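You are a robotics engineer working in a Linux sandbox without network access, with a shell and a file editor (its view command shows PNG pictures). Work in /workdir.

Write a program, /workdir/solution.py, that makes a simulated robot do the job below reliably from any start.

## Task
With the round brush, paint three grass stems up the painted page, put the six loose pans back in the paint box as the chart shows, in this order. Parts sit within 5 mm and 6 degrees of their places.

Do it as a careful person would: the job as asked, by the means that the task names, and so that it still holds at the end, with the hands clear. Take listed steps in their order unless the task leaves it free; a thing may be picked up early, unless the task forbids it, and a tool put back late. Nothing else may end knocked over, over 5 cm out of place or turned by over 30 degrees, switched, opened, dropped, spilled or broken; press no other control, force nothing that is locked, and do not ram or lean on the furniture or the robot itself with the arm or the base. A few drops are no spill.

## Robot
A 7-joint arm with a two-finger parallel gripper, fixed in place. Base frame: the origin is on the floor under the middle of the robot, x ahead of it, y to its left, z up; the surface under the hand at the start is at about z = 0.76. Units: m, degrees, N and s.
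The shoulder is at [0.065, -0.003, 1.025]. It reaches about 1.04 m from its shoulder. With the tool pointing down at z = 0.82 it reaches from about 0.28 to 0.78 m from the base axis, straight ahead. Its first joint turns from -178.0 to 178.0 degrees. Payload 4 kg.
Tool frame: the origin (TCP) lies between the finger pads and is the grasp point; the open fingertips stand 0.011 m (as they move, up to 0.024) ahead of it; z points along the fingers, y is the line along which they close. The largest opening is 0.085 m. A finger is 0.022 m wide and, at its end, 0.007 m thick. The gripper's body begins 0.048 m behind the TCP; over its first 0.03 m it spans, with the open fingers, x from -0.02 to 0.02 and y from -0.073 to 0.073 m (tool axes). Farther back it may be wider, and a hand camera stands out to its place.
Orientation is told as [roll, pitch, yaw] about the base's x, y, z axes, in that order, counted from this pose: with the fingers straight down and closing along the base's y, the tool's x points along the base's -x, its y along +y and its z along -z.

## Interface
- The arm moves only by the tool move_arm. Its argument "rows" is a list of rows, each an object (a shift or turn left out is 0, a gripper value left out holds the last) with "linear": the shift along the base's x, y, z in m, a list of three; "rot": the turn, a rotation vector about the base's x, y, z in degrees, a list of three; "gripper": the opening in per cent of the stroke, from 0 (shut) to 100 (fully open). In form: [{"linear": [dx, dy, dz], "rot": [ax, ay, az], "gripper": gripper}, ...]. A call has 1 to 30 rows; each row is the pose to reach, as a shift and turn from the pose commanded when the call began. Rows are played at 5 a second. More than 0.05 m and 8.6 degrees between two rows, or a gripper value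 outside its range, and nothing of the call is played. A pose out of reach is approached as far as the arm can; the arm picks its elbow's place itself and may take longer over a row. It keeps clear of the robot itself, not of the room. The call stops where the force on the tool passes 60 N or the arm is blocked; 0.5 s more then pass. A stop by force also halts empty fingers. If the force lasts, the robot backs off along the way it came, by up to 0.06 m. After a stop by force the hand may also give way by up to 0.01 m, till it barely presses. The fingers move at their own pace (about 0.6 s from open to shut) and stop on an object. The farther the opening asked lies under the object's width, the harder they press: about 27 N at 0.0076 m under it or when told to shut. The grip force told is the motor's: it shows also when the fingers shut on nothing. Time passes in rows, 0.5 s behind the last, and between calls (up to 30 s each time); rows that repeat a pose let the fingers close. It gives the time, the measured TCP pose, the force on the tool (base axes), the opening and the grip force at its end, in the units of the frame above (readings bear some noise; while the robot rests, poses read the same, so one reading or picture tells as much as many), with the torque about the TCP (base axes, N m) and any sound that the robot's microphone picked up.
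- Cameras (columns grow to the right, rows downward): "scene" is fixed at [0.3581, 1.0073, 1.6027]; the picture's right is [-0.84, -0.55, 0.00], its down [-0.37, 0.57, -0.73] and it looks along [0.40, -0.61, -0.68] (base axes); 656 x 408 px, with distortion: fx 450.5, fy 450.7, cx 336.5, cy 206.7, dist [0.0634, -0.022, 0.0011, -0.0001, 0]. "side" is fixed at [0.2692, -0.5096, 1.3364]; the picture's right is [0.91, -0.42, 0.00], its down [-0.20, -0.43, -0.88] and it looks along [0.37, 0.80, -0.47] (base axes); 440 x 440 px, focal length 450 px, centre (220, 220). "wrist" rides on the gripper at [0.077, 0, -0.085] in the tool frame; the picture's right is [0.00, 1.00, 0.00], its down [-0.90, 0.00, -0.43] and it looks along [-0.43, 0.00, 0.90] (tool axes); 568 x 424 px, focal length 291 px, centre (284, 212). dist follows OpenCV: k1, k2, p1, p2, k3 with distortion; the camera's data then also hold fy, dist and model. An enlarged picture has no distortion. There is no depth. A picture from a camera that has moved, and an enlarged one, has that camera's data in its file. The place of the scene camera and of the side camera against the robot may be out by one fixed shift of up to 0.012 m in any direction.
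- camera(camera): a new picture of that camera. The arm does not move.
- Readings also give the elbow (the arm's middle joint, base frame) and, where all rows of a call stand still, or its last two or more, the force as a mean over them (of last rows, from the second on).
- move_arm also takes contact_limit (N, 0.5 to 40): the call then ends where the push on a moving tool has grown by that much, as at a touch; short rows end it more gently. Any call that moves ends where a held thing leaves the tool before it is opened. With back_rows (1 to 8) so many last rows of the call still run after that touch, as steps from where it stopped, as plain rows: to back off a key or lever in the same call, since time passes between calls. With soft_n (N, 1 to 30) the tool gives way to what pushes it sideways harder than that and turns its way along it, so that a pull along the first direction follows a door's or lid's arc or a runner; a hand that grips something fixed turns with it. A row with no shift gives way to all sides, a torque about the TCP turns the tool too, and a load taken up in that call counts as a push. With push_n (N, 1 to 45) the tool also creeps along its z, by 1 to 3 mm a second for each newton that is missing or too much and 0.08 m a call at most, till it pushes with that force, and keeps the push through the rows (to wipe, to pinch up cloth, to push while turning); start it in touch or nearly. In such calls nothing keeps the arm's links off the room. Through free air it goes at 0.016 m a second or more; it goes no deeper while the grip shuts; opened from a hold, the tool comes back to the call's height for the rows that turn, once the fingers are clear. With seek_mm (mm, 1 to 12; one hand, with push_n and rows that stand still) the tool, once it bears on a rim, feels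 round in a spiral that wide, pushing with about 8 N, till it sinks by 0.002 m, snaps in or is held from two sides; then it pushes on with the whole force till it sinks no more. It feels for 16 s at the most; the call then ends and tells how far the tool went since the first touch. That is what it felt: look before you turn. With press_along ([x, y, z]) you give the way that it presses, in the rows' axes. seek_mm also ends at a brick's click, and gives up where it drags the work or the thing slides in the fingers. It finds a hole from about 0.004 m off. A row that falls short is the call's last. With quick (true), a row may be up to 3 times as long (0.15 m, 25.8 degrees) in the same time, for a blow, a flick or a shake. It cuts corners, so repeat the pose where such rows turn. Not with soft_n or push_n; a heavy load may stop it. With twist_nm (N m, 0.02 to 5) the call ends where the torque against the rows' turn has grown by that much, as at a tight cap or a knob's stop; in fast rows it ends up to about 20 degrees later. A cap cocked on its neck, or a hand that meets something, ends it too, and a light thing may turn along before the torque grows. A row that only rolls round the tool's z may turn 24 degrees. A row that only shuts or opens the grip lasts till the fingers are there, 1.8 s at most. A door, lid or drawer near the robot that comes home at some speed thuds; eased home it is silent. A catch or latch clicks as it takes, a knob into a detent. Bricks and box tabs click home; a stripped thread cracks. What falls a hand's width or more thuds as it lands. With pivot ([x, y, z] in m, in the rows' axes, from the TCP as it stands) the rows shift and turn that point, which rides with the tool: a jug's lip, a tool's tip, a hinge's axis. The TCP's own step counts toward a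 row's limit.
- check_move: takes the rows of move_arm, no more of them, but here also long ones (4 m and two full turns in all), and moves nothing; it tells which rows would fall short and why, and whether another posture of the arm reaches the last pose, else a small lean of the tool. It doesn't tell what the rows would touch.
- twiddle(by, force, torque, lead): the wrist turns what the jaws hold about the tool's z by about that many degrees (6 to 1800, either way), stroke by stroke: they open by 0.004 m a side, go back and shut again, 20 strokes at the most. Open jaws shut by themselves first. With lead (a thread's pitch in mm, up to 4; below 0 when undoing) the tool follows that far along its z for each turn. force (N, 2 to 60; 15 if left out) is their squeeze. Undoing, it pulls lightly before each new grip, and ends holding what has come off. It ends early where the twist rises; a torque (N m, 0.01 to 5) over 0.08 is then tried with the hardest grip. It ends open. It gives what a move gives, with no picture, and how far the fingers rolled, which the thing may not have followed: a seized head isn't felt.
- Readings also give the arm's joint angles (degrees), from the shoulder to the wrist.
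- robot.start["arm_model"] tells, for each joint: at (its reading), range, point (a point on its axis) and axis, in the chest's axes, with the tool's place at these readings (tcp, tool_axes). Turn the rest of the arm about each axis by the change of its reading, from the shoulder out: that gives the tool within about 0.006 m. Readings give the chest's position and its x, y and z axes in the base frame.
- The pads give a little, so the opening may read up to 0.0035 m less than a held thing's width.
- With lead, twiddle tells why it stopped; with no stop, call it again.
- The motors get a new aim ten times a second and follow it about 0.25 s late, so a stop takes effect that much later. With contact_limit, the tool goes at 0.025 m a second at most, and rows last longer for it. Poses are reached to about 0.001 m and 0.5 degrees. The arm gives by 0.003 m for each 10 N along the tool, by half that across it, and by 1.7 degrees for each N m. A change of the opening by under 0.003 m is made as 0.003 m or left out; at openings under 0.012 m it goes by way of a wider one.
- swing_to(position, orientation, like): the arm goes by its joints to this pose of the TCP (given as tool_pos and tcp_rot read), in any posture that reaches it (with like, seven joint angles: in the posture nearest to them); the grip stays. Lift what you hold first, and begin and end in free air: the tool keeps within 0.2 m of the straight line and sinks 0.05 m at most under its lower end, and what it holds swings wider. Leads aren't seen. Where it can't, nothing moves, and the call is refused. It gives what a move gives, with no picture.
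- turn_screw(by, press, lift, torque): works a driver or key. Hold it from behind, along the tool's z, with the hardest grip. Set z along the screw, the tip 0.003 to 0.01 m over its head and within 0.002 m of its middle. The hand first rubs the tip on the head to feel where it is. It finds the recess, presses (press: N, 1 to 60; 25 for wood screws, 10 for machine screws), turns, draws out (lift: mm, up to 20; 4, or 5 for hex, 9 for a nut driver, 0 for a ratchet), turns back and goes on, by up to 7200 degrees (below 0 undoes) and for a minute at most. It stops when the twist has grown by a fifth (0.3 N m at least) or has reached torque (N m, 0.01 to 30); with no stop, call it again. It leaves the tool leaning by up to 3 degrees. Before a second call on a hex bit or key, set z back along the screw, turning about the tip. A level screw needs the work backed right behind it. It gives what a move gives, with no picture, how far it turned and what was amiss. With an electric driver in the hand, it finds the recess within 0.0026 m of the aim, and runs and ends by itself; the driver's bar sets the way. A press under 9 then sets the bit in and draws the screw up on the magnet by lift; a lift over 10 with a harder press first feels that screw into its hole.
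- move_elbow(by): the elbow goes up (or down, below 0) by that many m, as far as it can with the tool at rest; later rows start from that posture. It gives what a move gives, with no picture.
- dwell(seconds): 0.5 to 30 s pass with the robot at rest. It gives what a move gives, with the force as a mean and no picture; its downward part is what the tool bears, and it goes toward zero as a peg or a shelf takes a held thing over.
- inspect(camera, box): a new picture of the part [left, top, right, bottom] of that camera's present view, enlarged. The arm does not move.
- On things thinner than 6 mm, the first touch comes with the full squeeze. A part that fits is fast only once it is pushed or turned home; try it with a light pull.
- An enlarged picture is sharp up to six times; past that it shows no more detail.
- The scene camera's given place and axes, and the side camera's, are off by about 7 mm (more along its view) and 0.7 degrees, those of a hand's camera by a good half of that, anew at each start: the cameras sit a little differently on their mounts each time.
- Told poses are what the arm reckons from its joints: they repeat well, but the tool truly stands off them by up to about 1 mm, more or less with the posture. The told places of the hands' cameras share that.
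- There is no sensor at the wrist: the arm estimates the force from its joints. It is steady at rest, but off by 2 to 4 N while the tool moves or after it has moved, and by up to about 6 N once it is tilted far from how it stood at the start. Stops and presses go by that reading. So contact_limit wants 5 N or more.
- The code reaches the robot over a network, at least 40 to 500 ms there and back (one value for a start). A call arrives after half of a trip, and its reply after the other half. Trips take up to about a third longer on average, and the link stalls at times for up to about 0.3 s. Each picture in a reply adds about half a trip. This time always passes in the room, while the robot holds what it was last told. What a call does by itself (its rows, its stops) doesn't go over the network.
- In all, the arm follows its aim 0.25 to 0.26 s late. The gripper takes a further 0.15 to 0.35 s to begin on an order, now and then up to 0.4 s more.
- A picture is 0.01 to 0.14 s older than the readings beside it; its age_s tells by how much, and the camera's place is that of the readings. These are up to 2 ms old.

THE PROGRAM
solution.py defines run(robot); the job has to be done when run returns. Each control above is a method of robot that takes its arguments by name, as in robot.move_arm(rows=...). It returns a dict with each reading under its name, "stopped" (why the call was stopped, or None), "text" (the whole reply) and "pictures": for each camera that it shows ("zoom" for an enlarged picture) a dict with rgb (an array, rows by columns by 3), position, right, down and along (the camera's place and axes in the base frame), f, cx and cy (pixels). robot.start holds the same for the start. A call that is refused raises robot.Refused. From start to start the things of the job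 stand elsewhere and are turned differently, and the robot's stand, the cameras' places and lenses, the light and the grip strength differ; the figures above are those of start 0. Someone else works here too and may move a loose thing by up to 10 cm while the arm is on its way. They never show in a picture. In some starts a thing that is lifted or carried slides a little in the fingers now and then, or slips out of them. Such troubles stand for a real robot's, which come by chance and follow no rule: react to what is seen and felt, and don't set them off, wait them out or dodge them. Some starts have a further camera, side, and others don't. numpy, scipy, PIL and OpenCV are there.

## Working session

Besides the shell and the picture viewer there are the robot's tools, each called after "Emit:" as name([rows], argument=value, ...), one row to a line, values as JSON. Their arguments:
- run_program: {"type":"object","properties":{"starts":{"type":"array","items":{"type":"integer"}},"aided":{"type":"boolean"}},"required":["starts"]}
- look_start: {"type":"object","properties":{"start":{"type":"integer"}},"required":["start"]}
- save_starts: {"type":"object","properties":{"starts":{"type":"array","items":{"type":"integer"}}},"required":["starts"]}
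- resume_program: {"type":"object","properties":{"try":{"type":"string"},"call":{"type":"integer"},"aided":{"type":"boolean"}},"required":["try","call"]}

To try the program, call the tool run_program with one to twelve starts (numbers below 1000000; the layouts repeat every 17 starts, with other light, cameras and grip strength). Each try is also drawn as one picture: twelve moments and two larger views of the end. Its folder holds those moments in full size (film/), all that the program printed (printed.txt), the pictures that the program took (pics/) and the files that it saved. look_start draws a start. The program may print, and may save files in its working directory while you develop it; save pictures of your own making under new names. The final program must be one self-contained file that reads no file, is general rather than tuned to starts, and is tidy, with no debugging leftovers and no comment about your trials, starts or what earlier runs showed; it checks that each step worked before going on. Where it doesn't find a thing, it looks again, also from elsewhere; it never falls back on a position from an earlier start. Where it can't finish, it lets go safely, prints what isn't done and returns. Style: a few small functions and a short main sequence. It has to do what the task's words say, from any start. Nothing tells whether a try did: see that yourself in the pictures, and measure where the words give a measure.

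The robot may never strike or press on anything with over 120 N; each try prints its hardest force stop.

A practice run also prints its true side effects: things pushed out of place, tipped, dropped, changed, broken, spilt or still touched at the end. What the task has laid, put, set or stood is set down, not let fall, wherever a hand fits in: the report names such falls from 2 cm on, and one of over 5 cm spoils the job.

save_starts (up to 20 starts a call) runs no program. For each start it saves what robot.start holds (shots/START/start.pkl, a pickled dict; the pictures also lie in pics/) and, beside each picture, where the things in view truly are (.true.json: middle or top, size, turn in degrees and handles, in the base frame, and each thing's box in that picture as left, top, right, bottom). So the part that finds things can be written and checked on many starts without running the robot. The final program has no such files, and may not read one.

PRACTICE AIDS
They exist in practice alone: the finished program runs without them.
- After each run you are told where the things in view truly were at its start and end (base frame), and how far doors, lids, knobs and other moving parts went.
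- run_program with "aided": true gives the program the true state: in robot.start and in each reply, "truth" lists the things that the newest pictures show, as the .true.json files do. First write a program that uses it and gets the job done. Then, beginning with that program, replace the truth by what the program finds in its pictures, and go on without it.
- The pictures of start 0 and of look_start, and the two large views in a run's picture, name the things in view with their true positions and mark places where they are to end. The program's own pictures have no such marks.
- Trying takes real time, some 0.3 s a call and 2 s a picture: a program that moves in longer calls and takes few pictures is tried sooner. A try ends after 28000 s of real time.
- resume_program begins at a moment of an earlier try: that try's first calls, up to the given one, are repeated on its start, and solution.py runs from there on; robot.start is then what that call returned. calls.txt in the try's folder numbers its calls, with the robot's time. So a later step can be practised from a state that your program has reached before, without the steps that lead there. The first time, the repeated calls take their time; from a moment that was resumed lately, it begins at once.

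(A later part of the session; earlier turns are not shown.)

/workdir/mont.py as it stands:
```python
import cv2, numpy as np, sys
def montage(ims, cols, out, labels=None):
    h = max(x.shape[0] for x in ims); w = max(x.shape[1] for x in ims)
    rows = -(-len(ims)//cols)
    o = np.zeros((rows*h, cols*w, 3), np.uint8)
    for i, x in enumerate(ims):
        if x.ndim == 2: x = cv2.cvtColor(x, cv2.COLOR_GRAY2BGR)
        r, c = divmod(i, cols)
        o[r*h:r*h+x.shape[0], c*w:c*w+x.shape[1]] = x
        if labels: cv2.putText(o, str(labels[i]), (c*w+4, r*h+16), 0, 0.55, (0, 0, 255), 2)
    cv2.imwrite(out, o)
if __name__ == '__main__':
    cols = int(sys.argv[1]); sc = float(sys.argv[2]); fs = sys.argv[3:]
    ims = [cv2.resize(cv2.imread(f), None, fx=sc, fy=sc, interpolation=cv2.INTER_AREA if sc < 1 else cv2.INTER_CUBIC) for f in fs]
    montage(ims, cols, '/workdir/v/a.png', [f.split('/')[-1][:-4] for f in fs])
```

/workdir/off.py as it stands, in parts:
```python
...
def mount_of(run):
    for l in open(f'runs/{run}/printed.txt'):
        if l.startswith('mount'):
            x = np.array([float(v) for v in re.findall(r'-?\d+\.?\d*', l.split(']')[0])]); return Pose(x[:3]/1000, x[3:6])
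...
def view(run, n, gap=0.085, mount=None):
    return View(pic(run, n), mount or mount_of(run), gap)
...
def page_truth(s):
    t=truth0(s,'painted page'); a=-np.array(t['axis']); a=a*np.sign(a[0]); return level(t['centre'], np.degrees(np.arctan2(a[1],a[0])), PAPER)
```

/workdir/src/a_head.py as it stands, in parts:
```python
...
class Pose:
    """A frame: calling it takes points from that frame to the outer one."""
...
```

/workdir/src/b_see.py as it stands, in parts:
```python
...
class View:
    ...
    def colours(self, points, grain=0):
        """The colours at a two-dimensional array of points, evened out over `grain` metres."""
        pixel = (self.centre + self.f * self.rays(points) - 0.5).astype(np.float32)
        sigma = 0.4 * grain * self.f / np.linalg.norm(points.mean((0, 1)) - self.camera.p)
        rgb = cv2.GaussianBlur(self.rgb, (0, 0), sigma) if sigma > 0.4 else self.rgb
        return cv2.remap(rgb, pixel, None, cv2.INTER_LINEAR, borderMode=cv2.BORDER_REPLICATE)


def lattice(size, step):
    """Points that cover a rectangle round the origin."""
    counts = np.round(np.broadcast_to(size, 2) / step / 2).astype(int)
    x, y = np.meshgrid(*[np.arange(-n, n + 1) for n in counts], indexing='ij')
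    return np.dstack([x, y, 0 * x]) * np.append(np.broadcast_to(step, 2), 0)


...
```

```bash
cd /workdir; for s in 13 14; do echo == $s; grep -v '~' runs/019_start$s/log.txt | cut -c1-170 | awk '/^cell/{c++} {print}' | head -120; done
```

```text
== 13
paint box 0 [0.6443 0.1294 0.773 ] -6.0 0.74
mount [-1.32  0.56 -3.32  0.11  0.14  0.1  -3.13 -0.51  0.36] 75 [0.3353 0.9353 0.    ]
floor [0.05 0.06 0.08 0.09 0.09 0.09 0.3  0.35 0.39] [(2, 2), (3, 2), (2, 0), (5, 1), (1, 0), (6, 1), (7, 3), (2, 3), (3, 3)]
box [0.6412 0.1293 0.773 ] -5.636 green [0.684  0.1476 0.773 ]
painted page 0 [0.66  0.378 0.769] 0.0 0.578
water jar 0 [ 0.849 -0.025  0.806] 0.0 0.878
jar [ 0.855 -0.034  0.806] 0.886
chart 0.982
page [0.647  0.3779 0.769 ] 0.5 0.799
brush [0.5081 0.3728 0.775 ] 92.0 0.799
   [(array([0.5095, 0.3735, 0.775 ]), np.float64(90.0), np.float32(0.8853906)), (array([0.5088, 0.3658, 0.775 ]), np.float64(-90.00000000000001), np.float32(0.83874846))]
brush again [0.5102 0.3728 0.775 ] 90.0 0.89
swivel 0.0 0.0 0.962
swivel -0.25 0.0 0.975
touch -0.002
touch -0.001
stem 1.0
swivel 1.25 0.0 0.942
swivel 0.5 0.066 0.945
touch -0.002
touch -0.001
stem 1.0
swivel 1.5 0.0 0.944
swivel 1.25 0.069 0.946
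touch -0.002
touch -0.001
stem 1.0
swivel 2.0 0.0 0.961
swivel 1.25 0.063 0.958
[[ 57. 133.   5.  74.  20. 156.]
 [ 75. 152.  22.  94.  13. 137.]
 [ 92.  10. 134.  61. 152.  70.]
 [ 70.  23. 110.  37. 128.  93.]
 [ 36.  80.  54.  21.  72. 151.]
 [ 25.  94.  37.  36.  55. 166.]]
cell 1 0
pan [0.4759 0.0051 0.77  ] 80.242 0.893 10.154
     0 1 [27.3 -0.7] -5.3 1.0
     1 -1 [  0.5 -46. ] -5.4 0.93
held [-1.1   0.1  -1.02] [-0.   0.7 -0.2] 0.786
held [-0.88 -0.01 -1.14] [-0.   0.8 -0.1] 0.786
in False [0.4729 0.3823 0.5765] [0.5749 0.5051 0.4047] 0.454
seated [0.9 1.3 0. ] 0.0 1.1 0.929
seated [ 0.8  1.3 -0.1] 0.5 1.1 0.893
seated [1.  1.4 0.4] 1.2 1.3 0.893
cell 2 0
pan [0.4653 0.2249 0.77  ] 79.778 1.0 3.499
     0 1 [27.2  0.3] -4.5 0.93
     0 -1 [-26.8   1.5] -5.5 0.96
     1 -1 [  0.9 -45.6] -5.5 1.0
held [-1.19 -0.12 -0.2 ] [-0.2  0.4 -0. ] 1.0
held [-1.59  0.45 -0.47] [-0.2  0.5  0. ] 1.0
in False [ 0.5728 -0.0685  4.0699] [0.2692 0.7916 3.754 ] 0.732
held [-1.51  0.08 -0.38] [-0.2  0.6  0. ] 1.0
held [-1.43  0.14 -0.31] [-0.2  0.6 -0. ] 1.0
in True [-0.0325  0.175   4.3613] [-0.0023  0.7355  4.3782] 0.125
held [-1.57  0.14 -0.34] [-0.2  0.6 -0.1] 1.0
held [-1.64  0.02 -0.41] [-0.2  0.6 -0. ] 1.0
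in True [0.96   0.2397 4.5643] [0.9023 0.7433 4.4196] 0.128
held [-1.87  0.03 -0.28] [-0.2  0.6 -0. ] 1.0
held [-4.37  1.79 -9.24] [-0.1 17.1  0.9] 0.393
TROUBLE a pan slipped in the fingers
pan [0.4658 0.222  0.77  ] 80.392 1.0 3.643
     0 1 [28.2  0.3] -3.2 0.96
     0 -1 [-26.8   1.2] -5.4 1.0
     1 -1 [  0.9 -45.4] -5.4 1.0
held [-1.46  0.32 -1.25] [-0.1  0.6  0.1] 1.0
held [-1.48  0.18 -0.94] [-0.1  0.8  0.2] 1.0
in False [ 0.7771 -0.2353  0.6202] [ 0.9377 -0.185   0.9393] 0.294
seated [0.9 0.5 0. ] 0.0 0.8 1.0
seated [ 0.8  0.6 -0.3] 0.5 0.8 1.0
seated [ 0.8  0.6 -0.4] 0.7 0.7 1.0
cell 2 2
pan [0.4479 0.3025 0.77  ] 117.513 1.0 3.67
     0 1 [28.1 -1.2] -5.5 1.0
     1 1 [ 1.5 43.3] -5.5 1.0
     1 -1 [  1.1 -46.4] -5.6 1.0
held [-2.    0.23 -0.52] [0.1 0.9 0. ] 0.964
held [-1.79  0.54 -0.55] [ 0.1  1.  -0.1] 1.0
in False [-0.0746  0.0205  0.475 ] [0.1374 0.3974 0.4488] 0.198
seated [1.  0.5 0. ] 0.0 -0.2 1.0
seated [ 1.   0.5 -0. ] 0.9 -0.2 1.0
seated [1.1 0.5 0. ] 1.0 -0.3 1.0
cell 3 2
pan [0.475  0.1121 0.77  ] 85.227 1.0 4.377
     0 1 [28.1 -1.5] -5.8 1.0
     0 -1 [-26.1  -1.2] -5.4 1.0
     1 1 [ 0.8 45.2] -5.6 0.96
     1 -1 [  1.  -45.7] -5.8 1.0
held [-1.19  0.08 -0.37] [-0.1  0.9 -0. ] 0.929
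held [-1.3   0.21 -0.15] [-0.1  1.1 -0.1] 0.964
in True [-0.3377 -0.0226  5.3726] [-0.4901  0.0754  5.5991] 0.303
held [-1.2   0.61 -0.47] [-0.1  0.9 -0. ] 0.929
held [-1.54  0.2  -0.1 ] [-0.1  1.  -0.1] 0.964
in True [-0.0074  0.6154  5.575 ] [-0.3433  0.1228  5.9298] 0.195
held [-1.19  0.4  -0.66] [-0.1  1.1  0. ] 0.964
held [-1.31  0.29 -0.42] [-0.1  1.   0. ] 0.964
in True [0.4387 0.0853 5.764 ] [ 0.2828 -0.0542  5.9991] 0.224
held [-1.17  0.41 -0.19] [-0.1  1.  -0.1] 0.929
held [-1.37  0.37 -0.41] [-0.1  0.7 -0. ] 0.929
in True [1.1261 0.059  5.2716] [0.8273 0.1638 5.0584] 0.095
held [-1.41  0.29 -0.34] [-0.1  0.8 -0.1] 0.929
held [-1.49  0.14 -0.32] [-0.1  0.8 -0. ] 0.964
in True [0.6717 0.2132 5.4775] [0.6594 0.2025 5.4934] 0.313
held [-1.62  0.46 -0.4 ] [-0.1  1.  -0.1] 0.929
held [-1.17  0.48 -0.41] [-0.1  1.1  0. ] 0.929
in True [-0.1156 -0.4499  5.4715] [ 0.4246 -0.3793  5.472 ] 0.189
held [-1.14  0.49 -0.13] [-0.1  1.1 -0.1] 1.0
held [-1.37  0.27 -0.41] [-0.1  1.1 -0.1] 0.929
in True [ 0.6388 -0.3292  5.6647] [ 0.4352 -0.4176  5.3826] 0.19
held [-1.2   0.64 -0.07] [-0.1  0.9 -0. ] 0.964
held [-1.17  0.33 -0.08] [-0.1  0.9 -0. ] 0.929
in True [ 0.8907 -0.3576  5.2729] [ 1.0031 -0.5491  5.2594] 0.262
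TROUBLE a pan does not go into its cell
pan [0.4756 0.1112 0.77  ] 86.888 0.007 143.679
TROUBLE a pan is no longer where it was
pan [0.3949 0.0634 0.77  ] 84.875 0.964 5.262
     0 1 [28.  -1.6] -5.8 1.0
     0 -1 [-24.6  -1.3] -5.5 1.0
     1 1 [ 0.8 45.3] -5.6 0.96
== 14
paint box 0 [0.692  0.2773 0.773 ] -6.0 0.793
mount [-0.06 -1.82 -2.8   0.16  0.06  0.56 -0.23  0.19  0.14] 76 [0.183  0.8913 0.    ]
floor [0.07 0.09 0.1  0.12 0.13 0.14 0.31 0.35 0.36] [(2, 2), (3, 2), (5, 1), (6, 1), (2, 0), (1, 0), (7, 3), (2, 3), (3, 3)]
box [0.6918 0.2775 0.773 ] -5.863 green [0.7347 0.2957 0.773 ]
painted page 0 [0.7209 0.5514 0.769 ] -2.0 0.68
water jar 0 [0.9   0.116 0.806] 0.0 0.869
jar [0.906 0.113 0.806] 0.879
chart 0.974
page [0.7308 0.549  0.769 ] -2.0 0.74
brush [0.5658 0.5508 0.775 ] 88.0 0.899
   [(array([0.5671, 0.5508, 0.766 ]), np.float64(87.5), np.float32(0.91739196)), (array([0.5667, 0.5431, 0.766 ]), np.float64(-92.50000000000001), np.float32(0.8642534))]
brush again [0.5674 0.5585 0.766 ] 87.5 0.886
swivel -2.75 0.0 0.958
swivel -2.5 0.0 0.958
touch -0.009
touch -0.009
stem 1.0
swivel -1.25 0.0 0.939
swivel -1.0 0.0 0.968
touch -0.009
touch -0.009
stem 1.0
swivel 0.5 0.0 0.979
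swivel 0.0 0.0 0.948
touch -0.009
touch -0.009
stem 1.0
swivel 2.25 0.0 0.967
swivel 2.25 0.0 0.96
[[  6. 131. 159.  71.  53.  20.]
 [ 22. 151. 139.  91.  73.   8.]
 [141.  14.  61.  70.  99. 160.]
 [113.  20.  89.  41.  72. 132.]
 [ 54.  78. 148.  19.  33.  73.]
 [ 39.  92. 163.  33.  21.  58.]]
cell 1 0
pan [0.5259 0.1711 0.77  ] 102.938 0.857 10.412
     0 1 [26.3  0.7] -5.5 1.0
     1 -1 [ -0.6 -44.7] -5.6 0.96
held [ 1.45 -0.26  0.03] [-0.   0.5 -0.2] 0.821
held [ 1.47  0.11 -1.  ] [ 0.   0.6 -0.1] 0.857
in False [-0.2716 -0.4884  0.6803] [-0.1588 -0.0443 -0.287 ] 0.036
seated [1.1 1.  0. ] 0.0 1.0 0.857
seated [1.2 0.9 0.5] 0.2 0.9 0.857
seated [1.4 0.9 1.1] 1.4 1.3 0.929
cell 2 0
pan [0.4945 0.4097 0.77  ] 102.652 1.0 4.185
     0 1 [27.   0.8] -4.9 1.0
     0 -1 [-27.4   1. ] -5.6 0.7
     1 -1 [ -0.1 -43.4] -5.3 1.0
held [ 1.63 -0.5  -0.49] [0.3 0.8 0.1] 1.0
held [ 2.1  -0.32 -0.56] [0.3 0.7 0.1] 1.0
in True [0.0595 1.0177 4.9514] [0.375  1.6919 4.7216] 0.26
held [ 1.97 -0.19 -0.98] [0.3 0.7 0.1] 1.0
held [ 1.63  0.09 -0.64] [0.3 0.8 0.1] 1.0
in True [ 0.2962 -0.0564  4.8565] [-0.0463  0.7245  5.1661] 0.376
held [ 1.61 -0.45 -0.42] [0.3 0.7 0.1] 1.0
held [ 1.77 -0.05 -0.5 ] [0.3 0.7 0.1] 1.0
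in True [0.0601 0.8561 4.7558] [0.0226 1.8449 4.525 ] 0.341
held [ 1.57 -0.04 -1.02] [0.3 0.8 0.1] 1.0
held [ 1.77 -0.2  -0.69] [0.3 0.7 0.1] 1.0
in True [0.6824 0.1804 5.149 ] [0.7979 0.8254 5.4045] 0.304
held [ 1.61 -0.1  -0.69] [0.3 0.9 0.1] 1.0
held [ 1.75 -0.08 -0.72] [ 0.3  1.1 -0. ] 1.0
in False [1.0529 0.437  4.9467] [1.1417 1.2619 4.8062] 0.373
held [ 1.88 -0.29 -0.54] [ 0.3  1.1 -0. ] 1.0
held [ 1.91 -0.27 -0.65] [ 0.3  1.1 -0. ] 1.0
in True [ 0.2472 -0.1662  5.1353] [0.3601 0.6404 5.0126] 0.427
held [ 2.07  0.08 -0.34] [0.3 1.2 0. ] 1.0
held [ 1.8  -0.25 -0.65] [0.3 1.3 0. ] 1.0
in True [ 0.2009 -0.0942  5.1331] [-0.012   0.2466  4.7915] 0.101
held [ 1.62 -0.32 -1.18] [0.3 1.2 0.1] 1.0
held [ 1.97 -0.46 -0.63] [0.3 1.  0. ] 1.0
in True [0.4967 0.1575 4.8334] [0.8114 0.5653 5.3348] 0.305
TROUBLE a pan does not go into its cell
pan [0.4955 0.4086 0.77  ] 103.281 1.0 5.22
     0 1 [27.7  0.8] -4.7 1.0
     0 -1 [-26.1   4.1] -4.7 1.0
     1 -1 [  0.6 -43.3] -5.9 1.0
held [ 2.01 -0.4  -0.71] [ 0.   0.4 -0. ] 1.0
held [ 1.95 -0.12 -0.42] [ 0.   0.5 -0. ] 1.0
in True [0.367  0.3271 5.091 ] [0.3031 1.3422 5.2983] 0.22
held [ 1.64 -0.3  -0.65] [ 0.   0.5 -0.1] 1.0
held [ 1.77 -0.28 -0.79] [0.  0.7 0. ] 1.0
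in True [0.6524 0.2551 4.7848] [0.7426 0.8307 4.5636] 0.344
held [ 1.9  -0.02 -0.34] [-0.   0.6 -0.1] 1.0
held [ 1.92 -0.22 -0.51] [-0.   1.6 -0.2] 1.0
in True [1.1138 0.0631 4.3813] [1.0824 0.4179 4.1469] 1.166
held [ 1.83 -0.13 -0.2 ] [-0.   1.6 -0.2] 1.0
held [ 1.74 -0.06 -0.5 ] [ 0.   1.8 -0.1] 1.0
in True [0.7251 0.3588 4.837 ] [0.5732 1.0827 4.433 ] 0.3
held [ 1.96 -0.55 -0.89] [ 0.   1.8 -0.1] 1.0
held [ 1.8  -0.34 -0.55] [-0.   1.7 -0.1] 1.0
in True [0.4683 0.2499 4.9285] [0.18   1.1078 5.1821] 0.11
held [ 2.04 -0.28 -0.83] [-0.   1.9 -0.2] 1.0
held [ 1.87 -0.41 -0.49] [-0.   1.9 -0.2] 1.0
in True [0.2761 0.0546 4.7228] [0.1701 0.5126 5.0265] 0.242
held [ 1.81 -0.43 -0.46] [-0.   1.8 -0.2] 1.0
held [ 1.98 -0.27 -0.65] [-0.   1.9 -0.2] 1.0
in True [-0.7076  0.532   4.8285] [-0.5982  1.2014  4.5513] 0.208
held [ 1.76  0.02 -0.31] [-0.   2.  -0.2] 1.0
held [ 1.88 -0.01 -0.6 ] [-0.   2.7 -0.2] 1.0
in True [0.9991 0.2687 4.9215] [1.1659 1.0259 4.567 ] 0.544
TROUBLE a pan does not go into its cell
pan [0.4956 0.4087 0.77  ] 102.861 1.0 5.169
     0 1 [28.5  0.9] -4.2 0.96
     0 -1 [-24.6   1.1] -3.4 0.61
     1 -1 [  0.7 -43.2] -5.9 1.0
held [ 2.55 -0.21  1.99] [ 0.1  0.6 -0.1] 1.0
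held [ 1.68 -0.04 -0.12] [ 0.1  0.8 -0. ] 1.0
in True [1.1615 0.2472 4.5383] [0.2342 1.0781 2.3351] 0.288
held [ 1.84 -0.41 -0.08] [ 0.1  0.9 -0. ] 1.0
held [ 1.77 -0.15 -0.3 ] [ 0.1  0.9 -0. ] 1.0
in True [0.1823 0.5542 4.8252] [0.0625 1.5414 4.4982] 0.391
held [ 1.57 -0.35 -0.25] [ 0.1  0.9 -0.1] 1.0
held [ 1.65 -0.3   0.02] [ 0.1  0.8 -0. ] 1.0
in True [0.3072 0.3606 4.5233] [0.2926 1.1128 4.7082] 0.396
held [ 1.42 -0.17 -0.73] [ 0.1  0.8 -0.1] 1.0
held [ 1.6   0.   -0.16] [ 0.1  0.8 -0. ] 1.0
in True [0.5883 0.0621 4.4277] [0.5881 0.8075 4.9389] 0.383
```

```bash
cd /workdir && ls runs/019_start13/pics | grep png | tr '\n' ' ' | cut -c1-1800; echo; grep -n "cell 3 2" runs/019_start13/log.txt; awk '/^cell 2 2/{f=1} f' runs/019_start13/log.txt | head -75 | cut -c1-190
```

```text
000_scene.png 000_side.png 000_wrist.png 005_wrist.png 007_zoom.png 009_zoom.png 012_zoom.png 015_wrist.png 017_wrist.png 020_wrist.png 022_wrist.png 023_zoom.png 028_wrist.png 041_zoom.png 049_zoom.png 060_zoom.png 071_zoom.png 074_zoom.png 082_zoom.png 092_zoom.png 102_zoom.png 105_zoom.png 112_zoom.png 122_zoom.png 131_zoom.png 135_zoom.png 141_zoom.png 155_wrist.png 159_zoom.png 165_zoom.png 167_zoom.png 170_zoom.png 175_zoom.png 178_zoom.png 184_zoom.png 187_zoom.png 191_zoom.png 194_zoom.png 201_zoom.png 204_zoom.png 208_zoom.png 211_zoom.png 215_zoom.png 225_wrist.png 228_zoom.png 235_zoom.png 237_zoom.png 244_zoom.png 247_zoom.png 250_zoom.png 257_zoom.png 259_zoom.png 263_zoom.png 267_zoom.png 270_zoom.png 277_zoom.png 279_zoom.png 286_zoom.png 289_zoom.png 297_zoom.png 300_zoom.png 304_zoom.png 307_zoom.png 310_zoom.png 313_zoom.png 316_zoom.png 319_zoom.png 327_zoom.png 330_zoom.png 334_zoom.png 337_zoom.png 344_zoom.png 355_wrist.png 358_zoom.png 362_wrist.png 365_zoom.png 372_zoom.png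 374_zoom.png 381_zoom.png 384_zoom.png 387_zoom.png 390_zoom.png 394_zoom.png 398_zoom.png 401_zoom.png 404_zoom.png 407_zoom.png 410_zoom.png 417_zoom.png 420_zoom.png 427_zoom.png 431_zoom.png 434_zoom.png 444_wrist.png 447_zoom.png 454_zoom.png 456_zoom.png 459_zoom.png 462_zoom.png 465_zoom.png 468_zoom.png 472_zoom.png 475_zoom.png 482_zoom.png 485_zoom.png 493_zoom.png 496_zoom.png 499_zoom.png 502_zoom.png 509_zoom.png 512_zoom.png 519_zoom.png 530_wrist.png 533_zoom.png 539_zoom.png 541_zoom.png 548_zoom.png 551_zoom.png 559_zoom.png 562_zoom.png 569_zoom.png 572_zoom.png 579_zoom.png 582_zoom.png 585_zoom.png 588_zoom.png 595_zoom.png 598_zoom.png 604_zoom.png 607_zoom.png 614_zoom.png 624_wrist.png 627_zoom.png 634_zoom.png 636_zoom.png 643_zoom.png 647_zoom.png 650_

310:cell 3 2
cell 2 2
  ~ 413.2 [0.4495, 0.3014, 0.8302] [0.5, 19.9, -62.3] F [0.3, 0.0, -0.3] gap 0.049 q [6, 44, -31, 96, 2, 43, 87]   
  ~ 414.8 [0.4508, 0.3012, 0.8307] [0.1, 19.9, -62.5] F [-0.1, -1.3, 0.5] gap 0.056 q [6, 44, -31, 96, 2, 44, 87]   
  ~ look 414.8 [0. 0. 0.]
pan [0.4479 0.3025 0.77  ] 117.513 1.0 3.67
  ~ 416.0 [0.4472, 0.3023, 0.7964] [0.1, 19.9, -62.5] F [0.2, -1.1, 0.1] gap 0.056 q [7, 48, -30, 98, 3, 39, 87]   
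  ~ 417.4 [0.4472, 0.3021, 0.7901] [0.1, 19.9, -62.5] F [0.0, -0.1, 0.9] gap 0.056 q [7, 48, -30, 98, 3, 38, 87]   
  ~ 419.5 [0.4472, 0.3021, 0.7903] [0.1, 19.9, -62.5] F [0.0, -0.1, 0.8] gap 0.043 q [7, 48, -30, 98, 3, 38, 87]   
  ~ 420.5 [0.4478, 0.302, 0.8166] [0.1, 19.8, -62.5] F [0.7, -0.8, 1.0] gap 0.043 q [6, 45, -31, 97, 2, 42, 87]   
  ~ 424.3 [0.6142, 0.111, 0.8163] [-0.1, 20.3, 174.1] F [-0.7, 0.8, 0.0] gap 0.043 q [32, 41, 27, 103, -28, 22, 4]   
  ~ look 424.3 [0. 0. 0.]
     0 1 [28.1 -1.2] -5.5 1.0
     1 1 [ 1.5 43.3] -5.5 1.0
     1 -1 [  1.1 -46.4] -5.6 1.0
  ~ 425.6 [0.678, 0.1012, 0.8113] [0.5, 19.8, 174.8] F [-1.4, -0.4, 1.8] gap 0.043 q [28, 47, 27, 89, -27, 30, 4]   
  ~ look 425.6 [0. 0. 0.]
held [-2.    0.23 -0.52] [0.1 0.9 0. ] 0.964
  ~ 426.6 [0.6786, 0.1017, 0.8055] [-0.1, 20.9, 174.2] F [-0.7, 1.1, 0.1] gap 0.043 q [28, 48, 26, 91, -28, 27, 4]   
  ~ 427.4 [0.6786, 0.1014, 0.8054] [0.0, 20.8, 174.2] F [-0.6, 1.1, -0.1] gap 0.043 q [28, 48, 26, 90, -28, 27, 4]   
  ~ 431.0 [0.6788, 0.1012, 0.7985] [-0.1, 20.9, 174.1] F [-0.9, 0.4, 4.5] gap 0.043 q [27, 48, 25, 91, -28, 26, 4]   
  ~ look 431.0 [0. 0. 0.]
held [-1.79  0.54 -0.55] [ 0.1  1.  -0.1] 1.0
in False [-0.0746  0.0205  0.475 ] [0.1374 0.3974 0.4488] 0.198
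  ~ 432.8 [0.6827, 0.1013, 0.7983] [-0.1, 20.7, 174.2] F [-2.5, 2.5, 4.7] gap 0.043 q [27, 48, 26, 90, -28, 27, 4]   
  ~ 434.5 [0.6832, 0.1005, 0.7972] [-0.1, 20.8, 174.2] F [-2.2, 1.7, 1.6] gap 0.049 q [27, 49, 25, 90, -28, 27, 4]   
  ~ 435.5 [0.6838, 0.1005, 0.8201] [-0.1, 20.8, 174.2] F [0.9, 0.2, 0.2] gap 0.049 q [28, 47, 27, 89, -27, 30, 4]   
  ~ look 435.5 [0. 0. 0.]
seated [1.  0.5 0. ] 0.0 -0.2 1.0
seated [ 1.   0.5 -0. ] 0.9 -0.2 1.0
seated [1.1 0.5 0. ] 1.0 -0.3 1.0
cell 3 2
  ~ 438.9 [0.4757, 0.1113, 0.8299] [0.2, 20.0, -94.8] F [1.1, -1.0, 0.7] gap 0.049 q [-17, 36, -26, 112, -9, 32, 90]   
  ~ 440.2 [0.4752, 0.1114, 0.8297] [0.0, 20.0, -94.8] F [0.5, -1.8, 0.6] gap 0.056 q [-17, 36, -26, 112, -9, 32, 89]   
  ~ look 440.2 [0. 0. 0.]
pan [0.475  0.1121 0.77  ] 85.227 1.0 4.377
  ~ 441.5 [0.4749, 0.1127, 0.7972] [-0.1, 20.0, -94.8] F [-0.5, -0.6, -0.2] gap 0.056 q [-17, 40, -25, 113, -9, 27, 90]   
  ~ 442.9 [0.4753, 0.1125, 0.7899] [-0.1, 20.0, -94.8] F [0.6, -1.4, 1.1] gap 0.056 q [-17, 41, -25, 113, -8, 26, 90]   
  ~ 445.0 [0.4752, 0.1125, 0.7898] [-0.1, 20.0, -94.8] F [0.7, -1.5, 1.1] gap 0.043 q [-17, 41, -25, 113, -8, 26, 90]   
  ~ 446.0 [0.4744, 0.1123, 0.8165] [0.0, 20.0, -94.8] F [0.9, -1.3, 0.2] gap 0.043 q [-17, 38, -26, 113, -9, 30, 89]   
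  ~ 449.1 [0.5882, 0.1119, 0.8155] [0.0, 20.1, 174.5] F [-0.6, 0.3, 1.5] gap 0.043 q [36, 40, 30, 108, -34, 21, 10]   
  ~ look 449.1 [0. 0. 0.]
     0 1 [28.1 -1.5] -5.8 1.0
     0 -1 [-26.1  -1.2] -5.4 1.0
     1 1 [ 0.8 45.2] -5.6 0.96
     1 -1 [  1.  -45.7] -5.8 1.0
  ~ 450.4 [0.6543, 0.105, 0.8101] [0.2, 19.8, 174.1] F [-2.3, 1.0, 0.3] gap 0.043 q [32, 46, 31, 94, -33, 28, 8]   
  ~ look 450.4 [0. 0. 0.]
held [-1.19  0.08 -0.37] [-0.1  0.9 -0. ] 0.929
  ~ 451.4 [0.6539, 0.1055, 0.8066] [-0.4, 21.0, 174.4] F [0.4, 0.1, 1.2] gap 0.043 q [31, 46, 29, 96, -34, 25, 10]   
  ~ 452.2 [0.6548, 0.1046, 0.8043] [-0.4, 21.0, 174.4] F [-2.1, 0.3, 0.6] gap 0.043 q [31, 46, 29, 96, -34, 25, 10]   
  ~ 453.0 [0.6533, 0.1045, 0.8048] [0.4, 21.0, 174.2] F [-0.6, 0.6, -0.3] gap 0.043 q [32, 46, 30, 96, -34, 25, 9]   
  ~ 453.8 [0.6547, 0.1055, 0.8055] [-0.4, 21.0, 174.4] F [-0.8, -0.5, 0.9] gap 0.043 q [31, 46, 29, 96, -34, 25, 10]   
  ~ 454.6 [0.6537, 0.105, 0.8056] [0.1, 20.6, 174.6] F [-0.5, 0.5, 1.1] gap 0.043 q [31, 46, 29, 96, -34, 26, 10]   
  ~ 457.9 [0.6538, 0.105, 0.8034] [-0.1, 20.8, 174.5] F [-0.9, 0.0, 2.5] gap 0.043 q [31, 46, 29, 96, -34, 25, 10] stopped in row 13: TOUCH by as much   
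  ~ look 457.9 [0. 0. 0.]
held [-1.3   0.21 -0.15] [-0.1  1.1 -0.1] 0.964
in True [-0.3377 -0.0226  5.3726] [-0.4901  0.0754  5.5991] 0.303
  ~ 458.9 [0.6534, 0.1046, 0.8111] [-0.1, 20.8, 174.5] F [-0.2, 2.1, 1.0] gap 0.043 q [31, 45, 30, 96, -33, 26, 9]   
  ~ 459.7 [0.6542, 0.1052, 0.811] [-0.1, 20.8, 174.5] F [0.0, 0.3, 1.3] gap 0.043 q [32, 45, 30, 96, -33, 26, 9]   
  ~ look 459.7 [0. 0. 0.]
held [-1.2   0.61 -0.47] [-0.1  0.9 -0. ] 0.929
  ~ 460.8 [0.6544, 0.1039, 0.8059] [0.0, 21.2, 174.2] F [-1.2, 0.1, -0.3] gap 0.043 q [31, 46, 29, 96, -34, 25, 9]   
  ~ 461.6 [0.6536, 0.1048, 0.8049] [0.1, 21.2, 174.2] F [-0.8, 0.0, 0.2] gap 0.043 q [32, 46, 29, 96, -34, 25, 9]   
  ~ 462.4 [0.6547, 0.1053, 0.8051] [-0.3, 20.7, 174.6] F [0.7, -0.9, 0.6] gap 0.043 q [31, 46, 29, 96, -34, 25, 10]   
  ~ 463.2 [0.6541, 0.1037, 0.8052] [-0.3, 20.7, 174.1] F [-0.2, -0.2, 0.1] gap 0.043 q [31, 46, 29, 96, -34, 25, 9]   
  ~ 464.0 [0.6538, 0.1051, 0.8051] [0.1, 21.1, 174.7] F [-0.5, -0.4, -0.8] gap 0.043 q [31, 46, 29, 96, -34, 25, 10]   
  ~ 466.7 [0.6541, 0.1051, 0.8036] [0.1, 21.1, 174.7] F [-1.1, -0.1, 1.3] gap 0.043 q [31, 46, 29, 96, -34, 24, 10] stopped in row 11: TOUCH by as much   
  ~ look 466.7 [0. 0. 0.]
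held [-1.54  0.2  -0.1 ] [-0.1  1.  -0.1] 0.964
in True [-0.0074  0.6154  5.575 ] [-0.3433  0.1228  5.9298] 0.195
  ~ 467.8 [0.6534, 0.105, 0.8109] [0.1, 21.1, 174.7] F [-0.8, 0.9, -0.3] gap 0.043 q [32, 45, 29, 96, -33, 25, 9]   
  ~ 468.7 [0.6545, 0.1042, 0.8119] [0.1, 21.1, 174.2] F [-0.6, 0.7, 0.5] gap 0.043 q [32, 45, 30, 96, -33, 26, 9]   
  ~ look 468.7 [0. 0. 0.]
held [-1.19  0.4  -0.66] [-0.1  1.1  0. ] 0.964
  ~ 469.7 [0.6547, 0.1043, 0.8052] [-0.3, 20.8, 174.1] F [-1.1, 0.4, 0.2] gap 0.043 q [31, 46, 29, 96, -34, 25, 9]   
```

```bash
cd /workdir && for s in 16 17; do echo == $s; awk '/^cell 5 1/{f=1} f' runs/019_start$s/log.txt | grep -v '~' | cut -c1-170 | head -44; done; for s in 12 15 16 17; do echo == $s; grep -v '~' runs/019_start$s/log.txt | grep -E "^(cell|in |TROUBLE|touch|page|brush again)" | cut -c1-100 | awk '/^in /{n++; next} {if(n) printf("  [%d tries]\n", n); n=0; print} END{if(n) printf("  [%d tries]\n", n)}' | tr '\n' ';' | cut -c1-1500; echo; done
```

```text
== 16
cell 5 1
pan [0.5747 0.2388 0.77  ] 89.466 0.893 4.36
     0 1 [27.5  1.5] -5.3 0.89
     1 1 [ 0.3 44.4] -5.3 1.0
     1 -1 [  0.6 -44.6] -5.3 0.96
held [ 0.41  0.31 -0.78] [ 0.2  0.6 -0.2] 0.857
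held [ 0.28 -0.86 -1.1 ] [ 0.2  0.6 -0.1] 0.893
in False [-0.6907  0.7776  0.5514] [-0.7892 -0.6039  0.2405] 0.486
seated [-0.7  1.   0. ] 0.0 -3.3 0.929
seated [-0.7  1.  -0.2] 0.2 -3.3 0.929
seated [-0.7  0.9 -0.1] 1.6 -3.5 0.929
cell 6 1
pan [ 0.5424 -0.0096  0.77  ] 90.018 0.964 11.37
     0 1 [26.1  0.8] -8.6 1.0
     0 -1 [-26.2   2.2] -5.2 1.0
     1 1 [ 0.8 47.3] -5.5 0.96
     1 -1 [  0.8 -43.7] -5.5 1.0
held [ 0.43 -0.96 -0.93] [ 0.1  1.5 -0.5] 0.821
held [ 0.05 -0.75 -1.24] [ 0.1  2.  -0. ] 0.929
in True [-0.1229 -0.3973  6.5476] [-0.4539 -0.1023  6.226 ] 0.541
held [ 0.05 -0.89 -1.46] [0.1 2.1 0. ] 0.929
held [-0.07 -0.83 -1.31] [ 0.1  2.  -0. ] 0.964
in True [0.7359 0.5687 6.7252] [0.6749 0.6301 6.8828] 0.423
held [-0.19 -0.82 -1.36] [0.1 2.1 0. ] 0.893
held [ 0.   -0.64 -1.37] [0.1 2.  0.1] 0.929
in True [-0.1457  0.4576  6.7259] [-0.0217  0.6259  6.7171] 0.034
held [ 0.05 -1.37 -1.72] [ 0.1  2.2 -0. ] 0.893
held [-0.05 -0.81 -1.14] [ 0.1  2.  -0. ] 0.964
in True [0.5317 0.1372 6.6228] [0.4893 0.7878 7.1988] 0.446
held [-0.25 -0.76 -1.17] [ 0.1  2.1 -0.1] 0.893
held [ 0.28 -0.64 -1.38] [ 0.1  2.  -0. ] 0.964
in True [1.0103 0.1298 6.5237] [1.4768 0.2531 6.3326] 0.271
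held [ 0.19 -0.68 -0.77] [0.1 2.1 0.1] 0.929
held [ 0.13 -0.64 -1.41] [0.1 2.1 0. ] 0.893
in True [0.4935 0.1169 6.7237] [0.4264 0.1292 6.0758] 0.182
held [ 0.18 -0.84 -1.07] [0.1 1.9 0. ] 0.964
held [-0.03 -0.91 -1.26] [ 0.1  2.2 -0. ] 0.893
in True [0.1975 0.1131 6.5332] [0.0275 0.0973 6.3296] 0.193
held [ 0.32 -1.07 -1.68] [0.1 2.1 0. ] 0.893
held [ 0.35 -0.86 -1.42] [0.1 2.  0. ] 0.929
in True [-0.4028 -0.6361  6.6247] [-0.3681 -0.5244  6.8867] 0.18
TROUBLE a pan does not go into its cell
pan [ 0.5417 -0.0109  0.77  ] 90.05 0.964 10.915
     0 1 [26.1  1.1] -8.6 1.0
== 17
cell 5 1
pan [0.5666 0.2252 0.77  ] 73.448 0.893 6.917
     0 1 [27.2  1.5] -5.0 0.89
     1 1 [-0.1 44.5] -5.0 1.0
     1 -1 [  0.2 -44.6] -5.1 0.93
TROUBLE stopped in row 2: the held thing left the tool; the commanded pose is now the measured one
== 12
page [0.6524 0.4311 0.769 ] 0.5 0.805;brush again [0.514  0.4283 0.775 ] 90.5 0.907;touch 0.014;touch 0.024;touch -0.003;touch -0.003;touch -0.003;touch -0.003;touch -0.004;touch -0.003;cell 1 0;  [1 tries];cell 2 0;  [1 tries];cell 2 2;  [1 tries];cell 3 2;  [1 tries];cell 5 1;  [1 tries];cell 6 1;  [3 tries];

== 15
page [0.672 0.514 0.769] -1.0 0.815;brush again [0.533  0.5163 0.775 ] 88.5 0.892;touch -0.001;touch -0.0;touch -0.0;touch -0.001;touch -0.0;touch -0.0;cell 1 0;  [1 tries];cell 2 0;  [2 tries];cell 2 2;  [1 tries];cell 3 2;  [1 tries];cell 5 1;  [1 tries];cell 6 1;  [1 tries];

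== 16
page [0.757  0.4381 0.769 ] -0.5 0.791;brush again [0.6319 0.436  0.775 ] 89.0 0.897;touch -0.002;touch -0.001;touch -0.002;touch -0.001;touch -0.002;touch -0.001;cell 1 0;  [1 tries];cell 2 0;  [1 tries];cell 2 2;  [1 tries];cell 3 2;  [1 tries];cell 5 1;  [1 tries];cell 6 1;  [8 tries];TROUBLE a pan does not go into its cell;  [8 tries];TROUBLE a pan does not go into its cell;  [8 tries];TROUBLE a pan does not go into its cell;  [8 tries];TROUBLE a pan does not go into its cell;  [8 tries];TROUBLE a pan does not go into its cell;

== 17
page [0.7571 0.468  0.769 ] 2.5 0.769;brush again [0.6203 0.46   0.775 ] 92.0 0.912;touch -0.003;touch -0.003;touch 0.0;touch 0.001;touch 0.002;touch 0.004;cell 1 0;  [1 tries];cell 2 0;  [1 tries];cell 2 2;  [1 tries];cell 3 2;  [1 tries];cell 5 1;TROUBLE stopped in row 2: the held thing left the tool; the commanded pose is now the measured one;
```

```bash
cd /workdir && ls runs/019_start17/pics | grep png | tail -8; awk '/^cell 5 1/{f=1} f' runs/019_start17/log.txt | cut -c1-200 | head -30;  awk '/^cell 5 1/{f=1} f' runs/019_start16/log.txt | cut -c1-200 | head -32; P=runs/019_start13/pics; python mont.py 3 0.8 $P/257_zoom.png $P/267_zoom.png $P/270_zoom.png $P/277_zoom.png $P/279_zoom.png $P/286_zoom.png
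```

```text
237_zoom.png
241_zoom.png
247_zoom.png
253_wrist.png
255_wrist.png
257_wrist.png
258_wrist.png
259_scene.png
cell 5 1
  ~ 403.4 [0.5655, 0.2255, 0.8308] [0.0, 20.0, -106.1] F [0.3, -0.6, 0.7] gap 0.049 q [5, 42, -15, 95, -13, 35, 69]   
  ~ 405.0 [0.5657, 0.2255, 0.8306] [-0.1, 20.0, -106.2] F [0.2, -0.8, 0.8] gap 0.056 q [5, 42, -15, 95, -13, 35, 69]   
  ~ look 405.0 [0. 0. 0.]
pan [0.5666 0.2252 0.77  ] 73.448 0.893 6.917
  ~ 406.2 [0.567, 0.2258, 0.7966] [-0.2, 20.0, -106.6] F [1.3, 1.3, 2.4] gap 0.056 q [6, 45, -14, 96, -15, 30, 71]   
  ~ 407.6 [0.5666, 0.2255, 0.7902] [-0.2, 20.0, -106.7] F [1.5, 0.3, 1.5] gap 0.056 q [6, 46, -14, 96, -14, 30, 71]   
  ~ 409.7 [0.5666, 0.2255, 0.7903] [-0.2, 20.0, -106.7] F [1.7, 0.5, 1.7] gap 0.044 q [6, 46, -14, 96, -14, 30, 71]   
  ~ 410.7 [0.566, 0.2255, 0.816] [-0.2, 19.9, -106.7] F [1.0, 0.6, -0.5] gap 0.044 q [6, 43, -14, 95, -14, 33, 70]   
  ~ 413.3 [0.6382, 0.2119, 0.8165] [-0.1, 20.0, 174.9] F [-1.3, 1.1, -0.5] gap 0.044 q [45, 48, 34, 90, -29, 32, -7]   
  ~ look 413.3 [0. 0. 0.]
     0 1 [27.2  1.5] -5.0 0.89
     1 1 [-0.1 44.5] -5.0 1.0
     1 -1 [  0.2 -44.6] -5.1 0.93
  ~ 414.6 [0.6995, 0.2061, 0.8115] [0.1, 19.9, 175.0] F [-0.9, 1.3, 0.6] gap 0.033 q [39, 54, 33, 77, -28, 38, -7] stopped in row 2: the held thing left the tool; the commande  
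TROUBLE stopped in row 2: the held thing left the tool; the commanded pose is now the measured one
  ~ 415.4 [0.6993, 0.2063, 0.8187] [0.1, 20.0, 175.0] F [-0.1, 0.4, -0.4] gap 0.035 q [39, 53, 33, 77, -28, 39, -8]   
  ~ 416.6 [0.6991, 0.2065, 0.86] [0.1, 20.0, 175.0] F [0.2, 0.2, 0.0] gap 0.035 q [40, 50, 35, 75, -26, 44, -9]   
  ~ 418.6 [0.6992, 0.2063, 0.8598] [0.2, 20.0, 175.0] F [0.3, 0.3, 0.0] gap 0.085 q [40, 50, 35, 75, -26, 44, -9]   
  ~ 420.4 [0.5487, 0.2257, 0.9798] [0.0, 0.4, 180.0] F [-0.8, 0.8, -0.5] gap 0.085 q [44, 36, 35, 73, -20, 77, -10]   
  ~ look 420.4 [0. 0. 0.]
  ~ 422.1 [0.485, 0.3055, 1.0565] [-0.1, -0.4, 179.7] F [0.1, 1.9, 0.2] gap 0.085 q [54, 32, 34, 65, -18, 88, -23]   
  ~ look 422.1 [0. 0. 0.]
  ~ 424.0 [0.5653, 0.1251, 1.0587] [-0.2, -0.2, -179.9] F [-0.2, 0.8, 1.2] gap 0.085 q [33, 32, 36, 66, -18, 88, 0]   
  ~ look 424.0 [0. 0. 0.]
  ~ look 424.0 [0. 0. 0.]
cell 5 1
  ~ 442.6 [0.5744, 0.2371, 0.8297] [-0.1, 20.0, -90.3] F [0.1, -0.7, -1.0] gap 0.049 q [0, 47, -25, 86, -1, 44, 74]   
  ~ 444.5 [0.5746, 0.2372, 0.8296] [-0.2, 20.0, -90.4] F [0.2, -0.9, -1.0] gap 0.056 q [0, 47, -25, 86, -1, 44, 74]   
  ~ look 444.5 [0. 0. 0.]
pan [0.5747 0.2388 0.77  ] 89.466 0.893 4.36
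  ~ 446.7 [0.5753, 0.2397, 0.7978] [-0.2, 20.0, -90.4] F [-1.0, -1.6, -1.9] gap 0.056 q [1, 50, -23, 87, -3, 40, 76]   
  ~ 448.2 [0.5748, 0.2389, 0.7904] [-0.2, 20.0, -90.5] F [-0.5, -1.6, -0.9] gap 0.056 q [1, 51, -23, 87, -3, 39, 76]   
  ~ 450.4 [0.5747, 0.2391, 0.7906] [0.2, 19.7, -90.3] F [-0.4, -1.5, -1.0] gap 0.044 q [1, 50, -23, 88, -2, 39, 76]   
  ~ 451.6 [0.5752, 0.2395, 0.8169] [0.2, 19.7, -90.3] F [-0.5, -0.6, -2.0] gap 0.044 q [1, 48, -23, 87, -3, 42, 75]   
  ~ 454.7 [0.638, 0.2101, 0.8159] [0.3, 20.1, 174.7] F [-0.1, 0.8, -1.2] gap 0.044 q [42, 47, 28, 90, -20, 30, -14]   
  ~ look 454.7 [0. 0. 0.]
     0 1 [27.5  1.5] -5.3 0.89
     1 1 [ 0.3 44.4] -5.3 1.0
     1 -1 [  0.6 -44.6] -5.3 0.96
  ~ 456.3 [0.6993, 0.2023, 0.8116] [-0.2, 19.6, 174.6] F [-0.5, 0.7, -0.8] gap 0.044 q [35, 52, 27, 77, -20, 37, -12]   
  ~ look 456.3 [0. 0. 0.]
held [ 0.41  0.31 -0.78] [ 0.2  0.6 -0.2] 0.857
  ~ 457.6 [0.6989, 0.2054, 0.8058] [0.3, 20.5, 174.8] F [-0.4, 1.0, 0.4] gap 0.044 q [36, 53, 27, 78, -20, 35, -13]   
  ~ 458.5 [0.6984, 0.2034, 0.8059] [0.3, 20.5, 174.8] F [-0.3, 1.6, -0.3] gap 0.044 q [36, 53, 27, 78, -20, 35, -13]   
  ~ 459.4 [0.6988, 0.2035, 0.8049] [0.3, 20.5, 174.8] F [0.0, 1.2, -0.4] gap 0.044 q [36, 53, 27, 78, -20, 35, -13]   
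  ~ 460.4 [0.6991, 0.204, 0.8057] [-0.2, 20.8, 175.1] F [0.0, 0.4, -1.1] gap 0.044 q [36, 52, 26, 79, -21, 34, -12]   
  ~ 461.3 [0.6978, 0.2046, 0.8053] [0.6, 20.9, 174.8] F [0.3, 0.7, -1.0] gap 0.044 q [37, 53, 27, 79, -20, 34, -13]   
  ~ 465.0 [0.6979, 0.2047, 0.7986] [0.6, 20.9, 174.8] F [0.6, 0.6, -0.2] gap 0.044 q [37, 53, 27, 79, -20, 34, -13]   
  ~ look 465.0 [0. 0. 0.]
held [ 0.28 -0.86 -1.1 ] [ 0.2  0.6 -0.1] 0.893
in False [-0.6907  0.7776  0.5514] [-0.7892 -0.6039  0.2405] 0.486
  ~ 467.1 [0.7024, 0.2043, 0.798] [0.6, 20.9, 174.8] F [0.0, 0.6, -0.9] gap 0.044 q [36, 54, 27, 78, -20, 34, -13]   
  ~ 468.8 [0.7023, 0.2043, 0.798] [0.6, 20.9, 174.8] F [-0.1, 0.9, -0.9] gap 0.049 q [36, 54, 27, 78, -20, 34, -13]   
  ~ 469.9 [0.702, 0.2037, 0.8203] [0.6, 20.9, 174.8] F [1.2, 0.6, -2.1] gap 0.049 q [37, 52, 28, 77, -20, 37, -14]   
  ~ look 469.9 [0. 0. 0.]
seated [-0.7  1.   0. ] 0.0 -3.3 0.929
seated [-0.7  1.  -0.2] 0.2 -3.3 0.929
```

View /workdir/v/a.png

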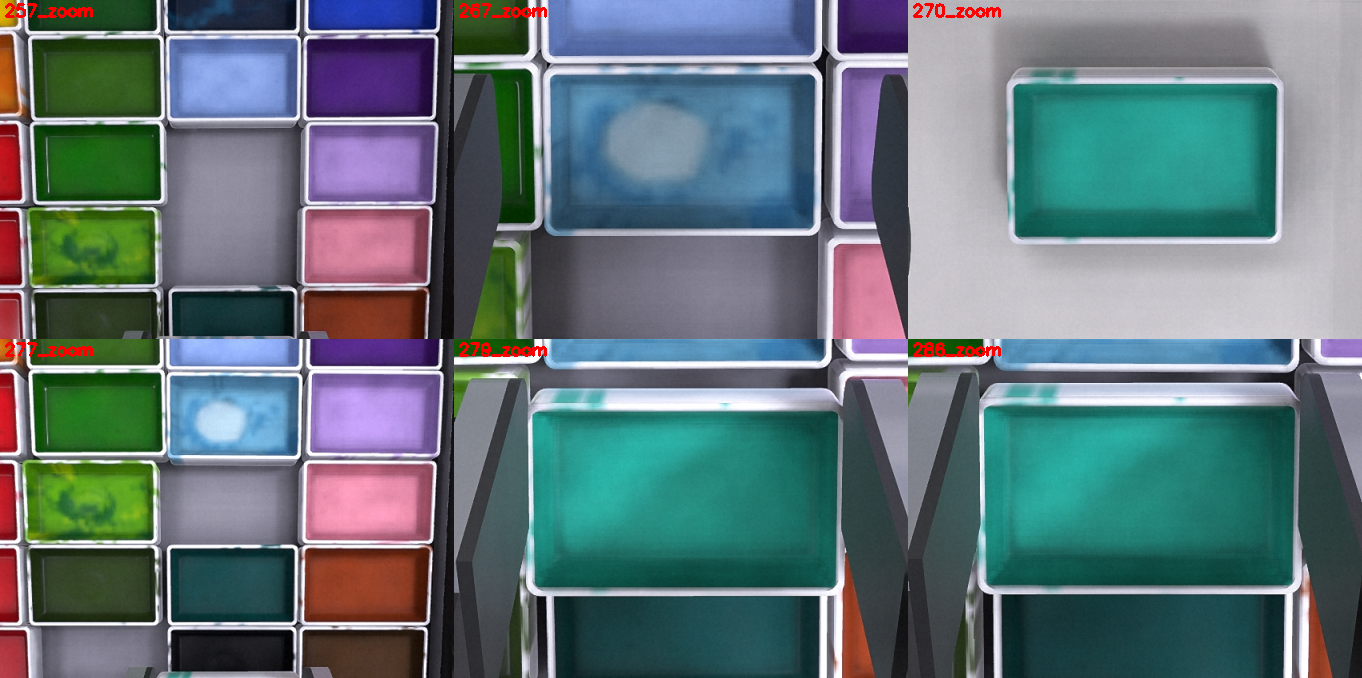

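```bash
cd /workdir && sed -i "s#for l in open(f'runs/{run}/printed.txt'):#for l in open(f'runs/{run}/log.txt' if glob.glob(f'runs/{run}/log.txt') else f'runs/{run}/printed.txt'):#" off.py && cat t12.py | head -30; cat > t14.py <<'EOF'
from off import *
from mont import montage
ims=[]
for s in (12,13,14,15,16,17):
    r=f'019_start{s}'
    ws=sorted(int(f.split('/')[-1][:3]) for f in glob.glob(f'runs/{r}/pics/*wrist.png'))
    v=view(r,ws[4]); P=page_truth(s)
    g=lattice([0.40,0.07],0.0005); pts=(P@Pose([0,0.112,0]))(g)
    im=np.clip(v.colours(pts)*230,0,255).astype(np.uint8)[:,:,::-1].transpose(1,0,2).copy()
    for x in (-0.145,0.145): cv2.line(im,(int((x+0.2)/0.0005),0),(int((x+0.2)/0.0005),20),(255,0,255))
    ims.append(im)
montage(ims,1,'v/a.png')
EOF
python t14.py
```

```text
from off import *
import time, pickle
def test(s, v, tag):
    T=page_truth(s); t0=time.time()
    p,sc=spot_page(v, level((0.7, 0.3, PAPER)), 0.35, range(-24, 25, 2)); t1=time.time()
    j,sj=spot_jar(v,(0.75,0.2),0.45)
    print(s,tag,'page',((p.p-T.p)[:2]*1000).round(),round(p.yaw-T.yaw,1),round(float(sc),2),'jar',j.p[:2],round(float(sj),2),round(t1-t0,1))
for s in range(12): test(s,view(f'016_start{s}',5),'')
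for s in (13,14,16):
    D=pickle.load(open(f'runs/011_start{s}/out.pkl','rb')); test(s,View(D['survey'],Pose(),0.085),'nocal')
```

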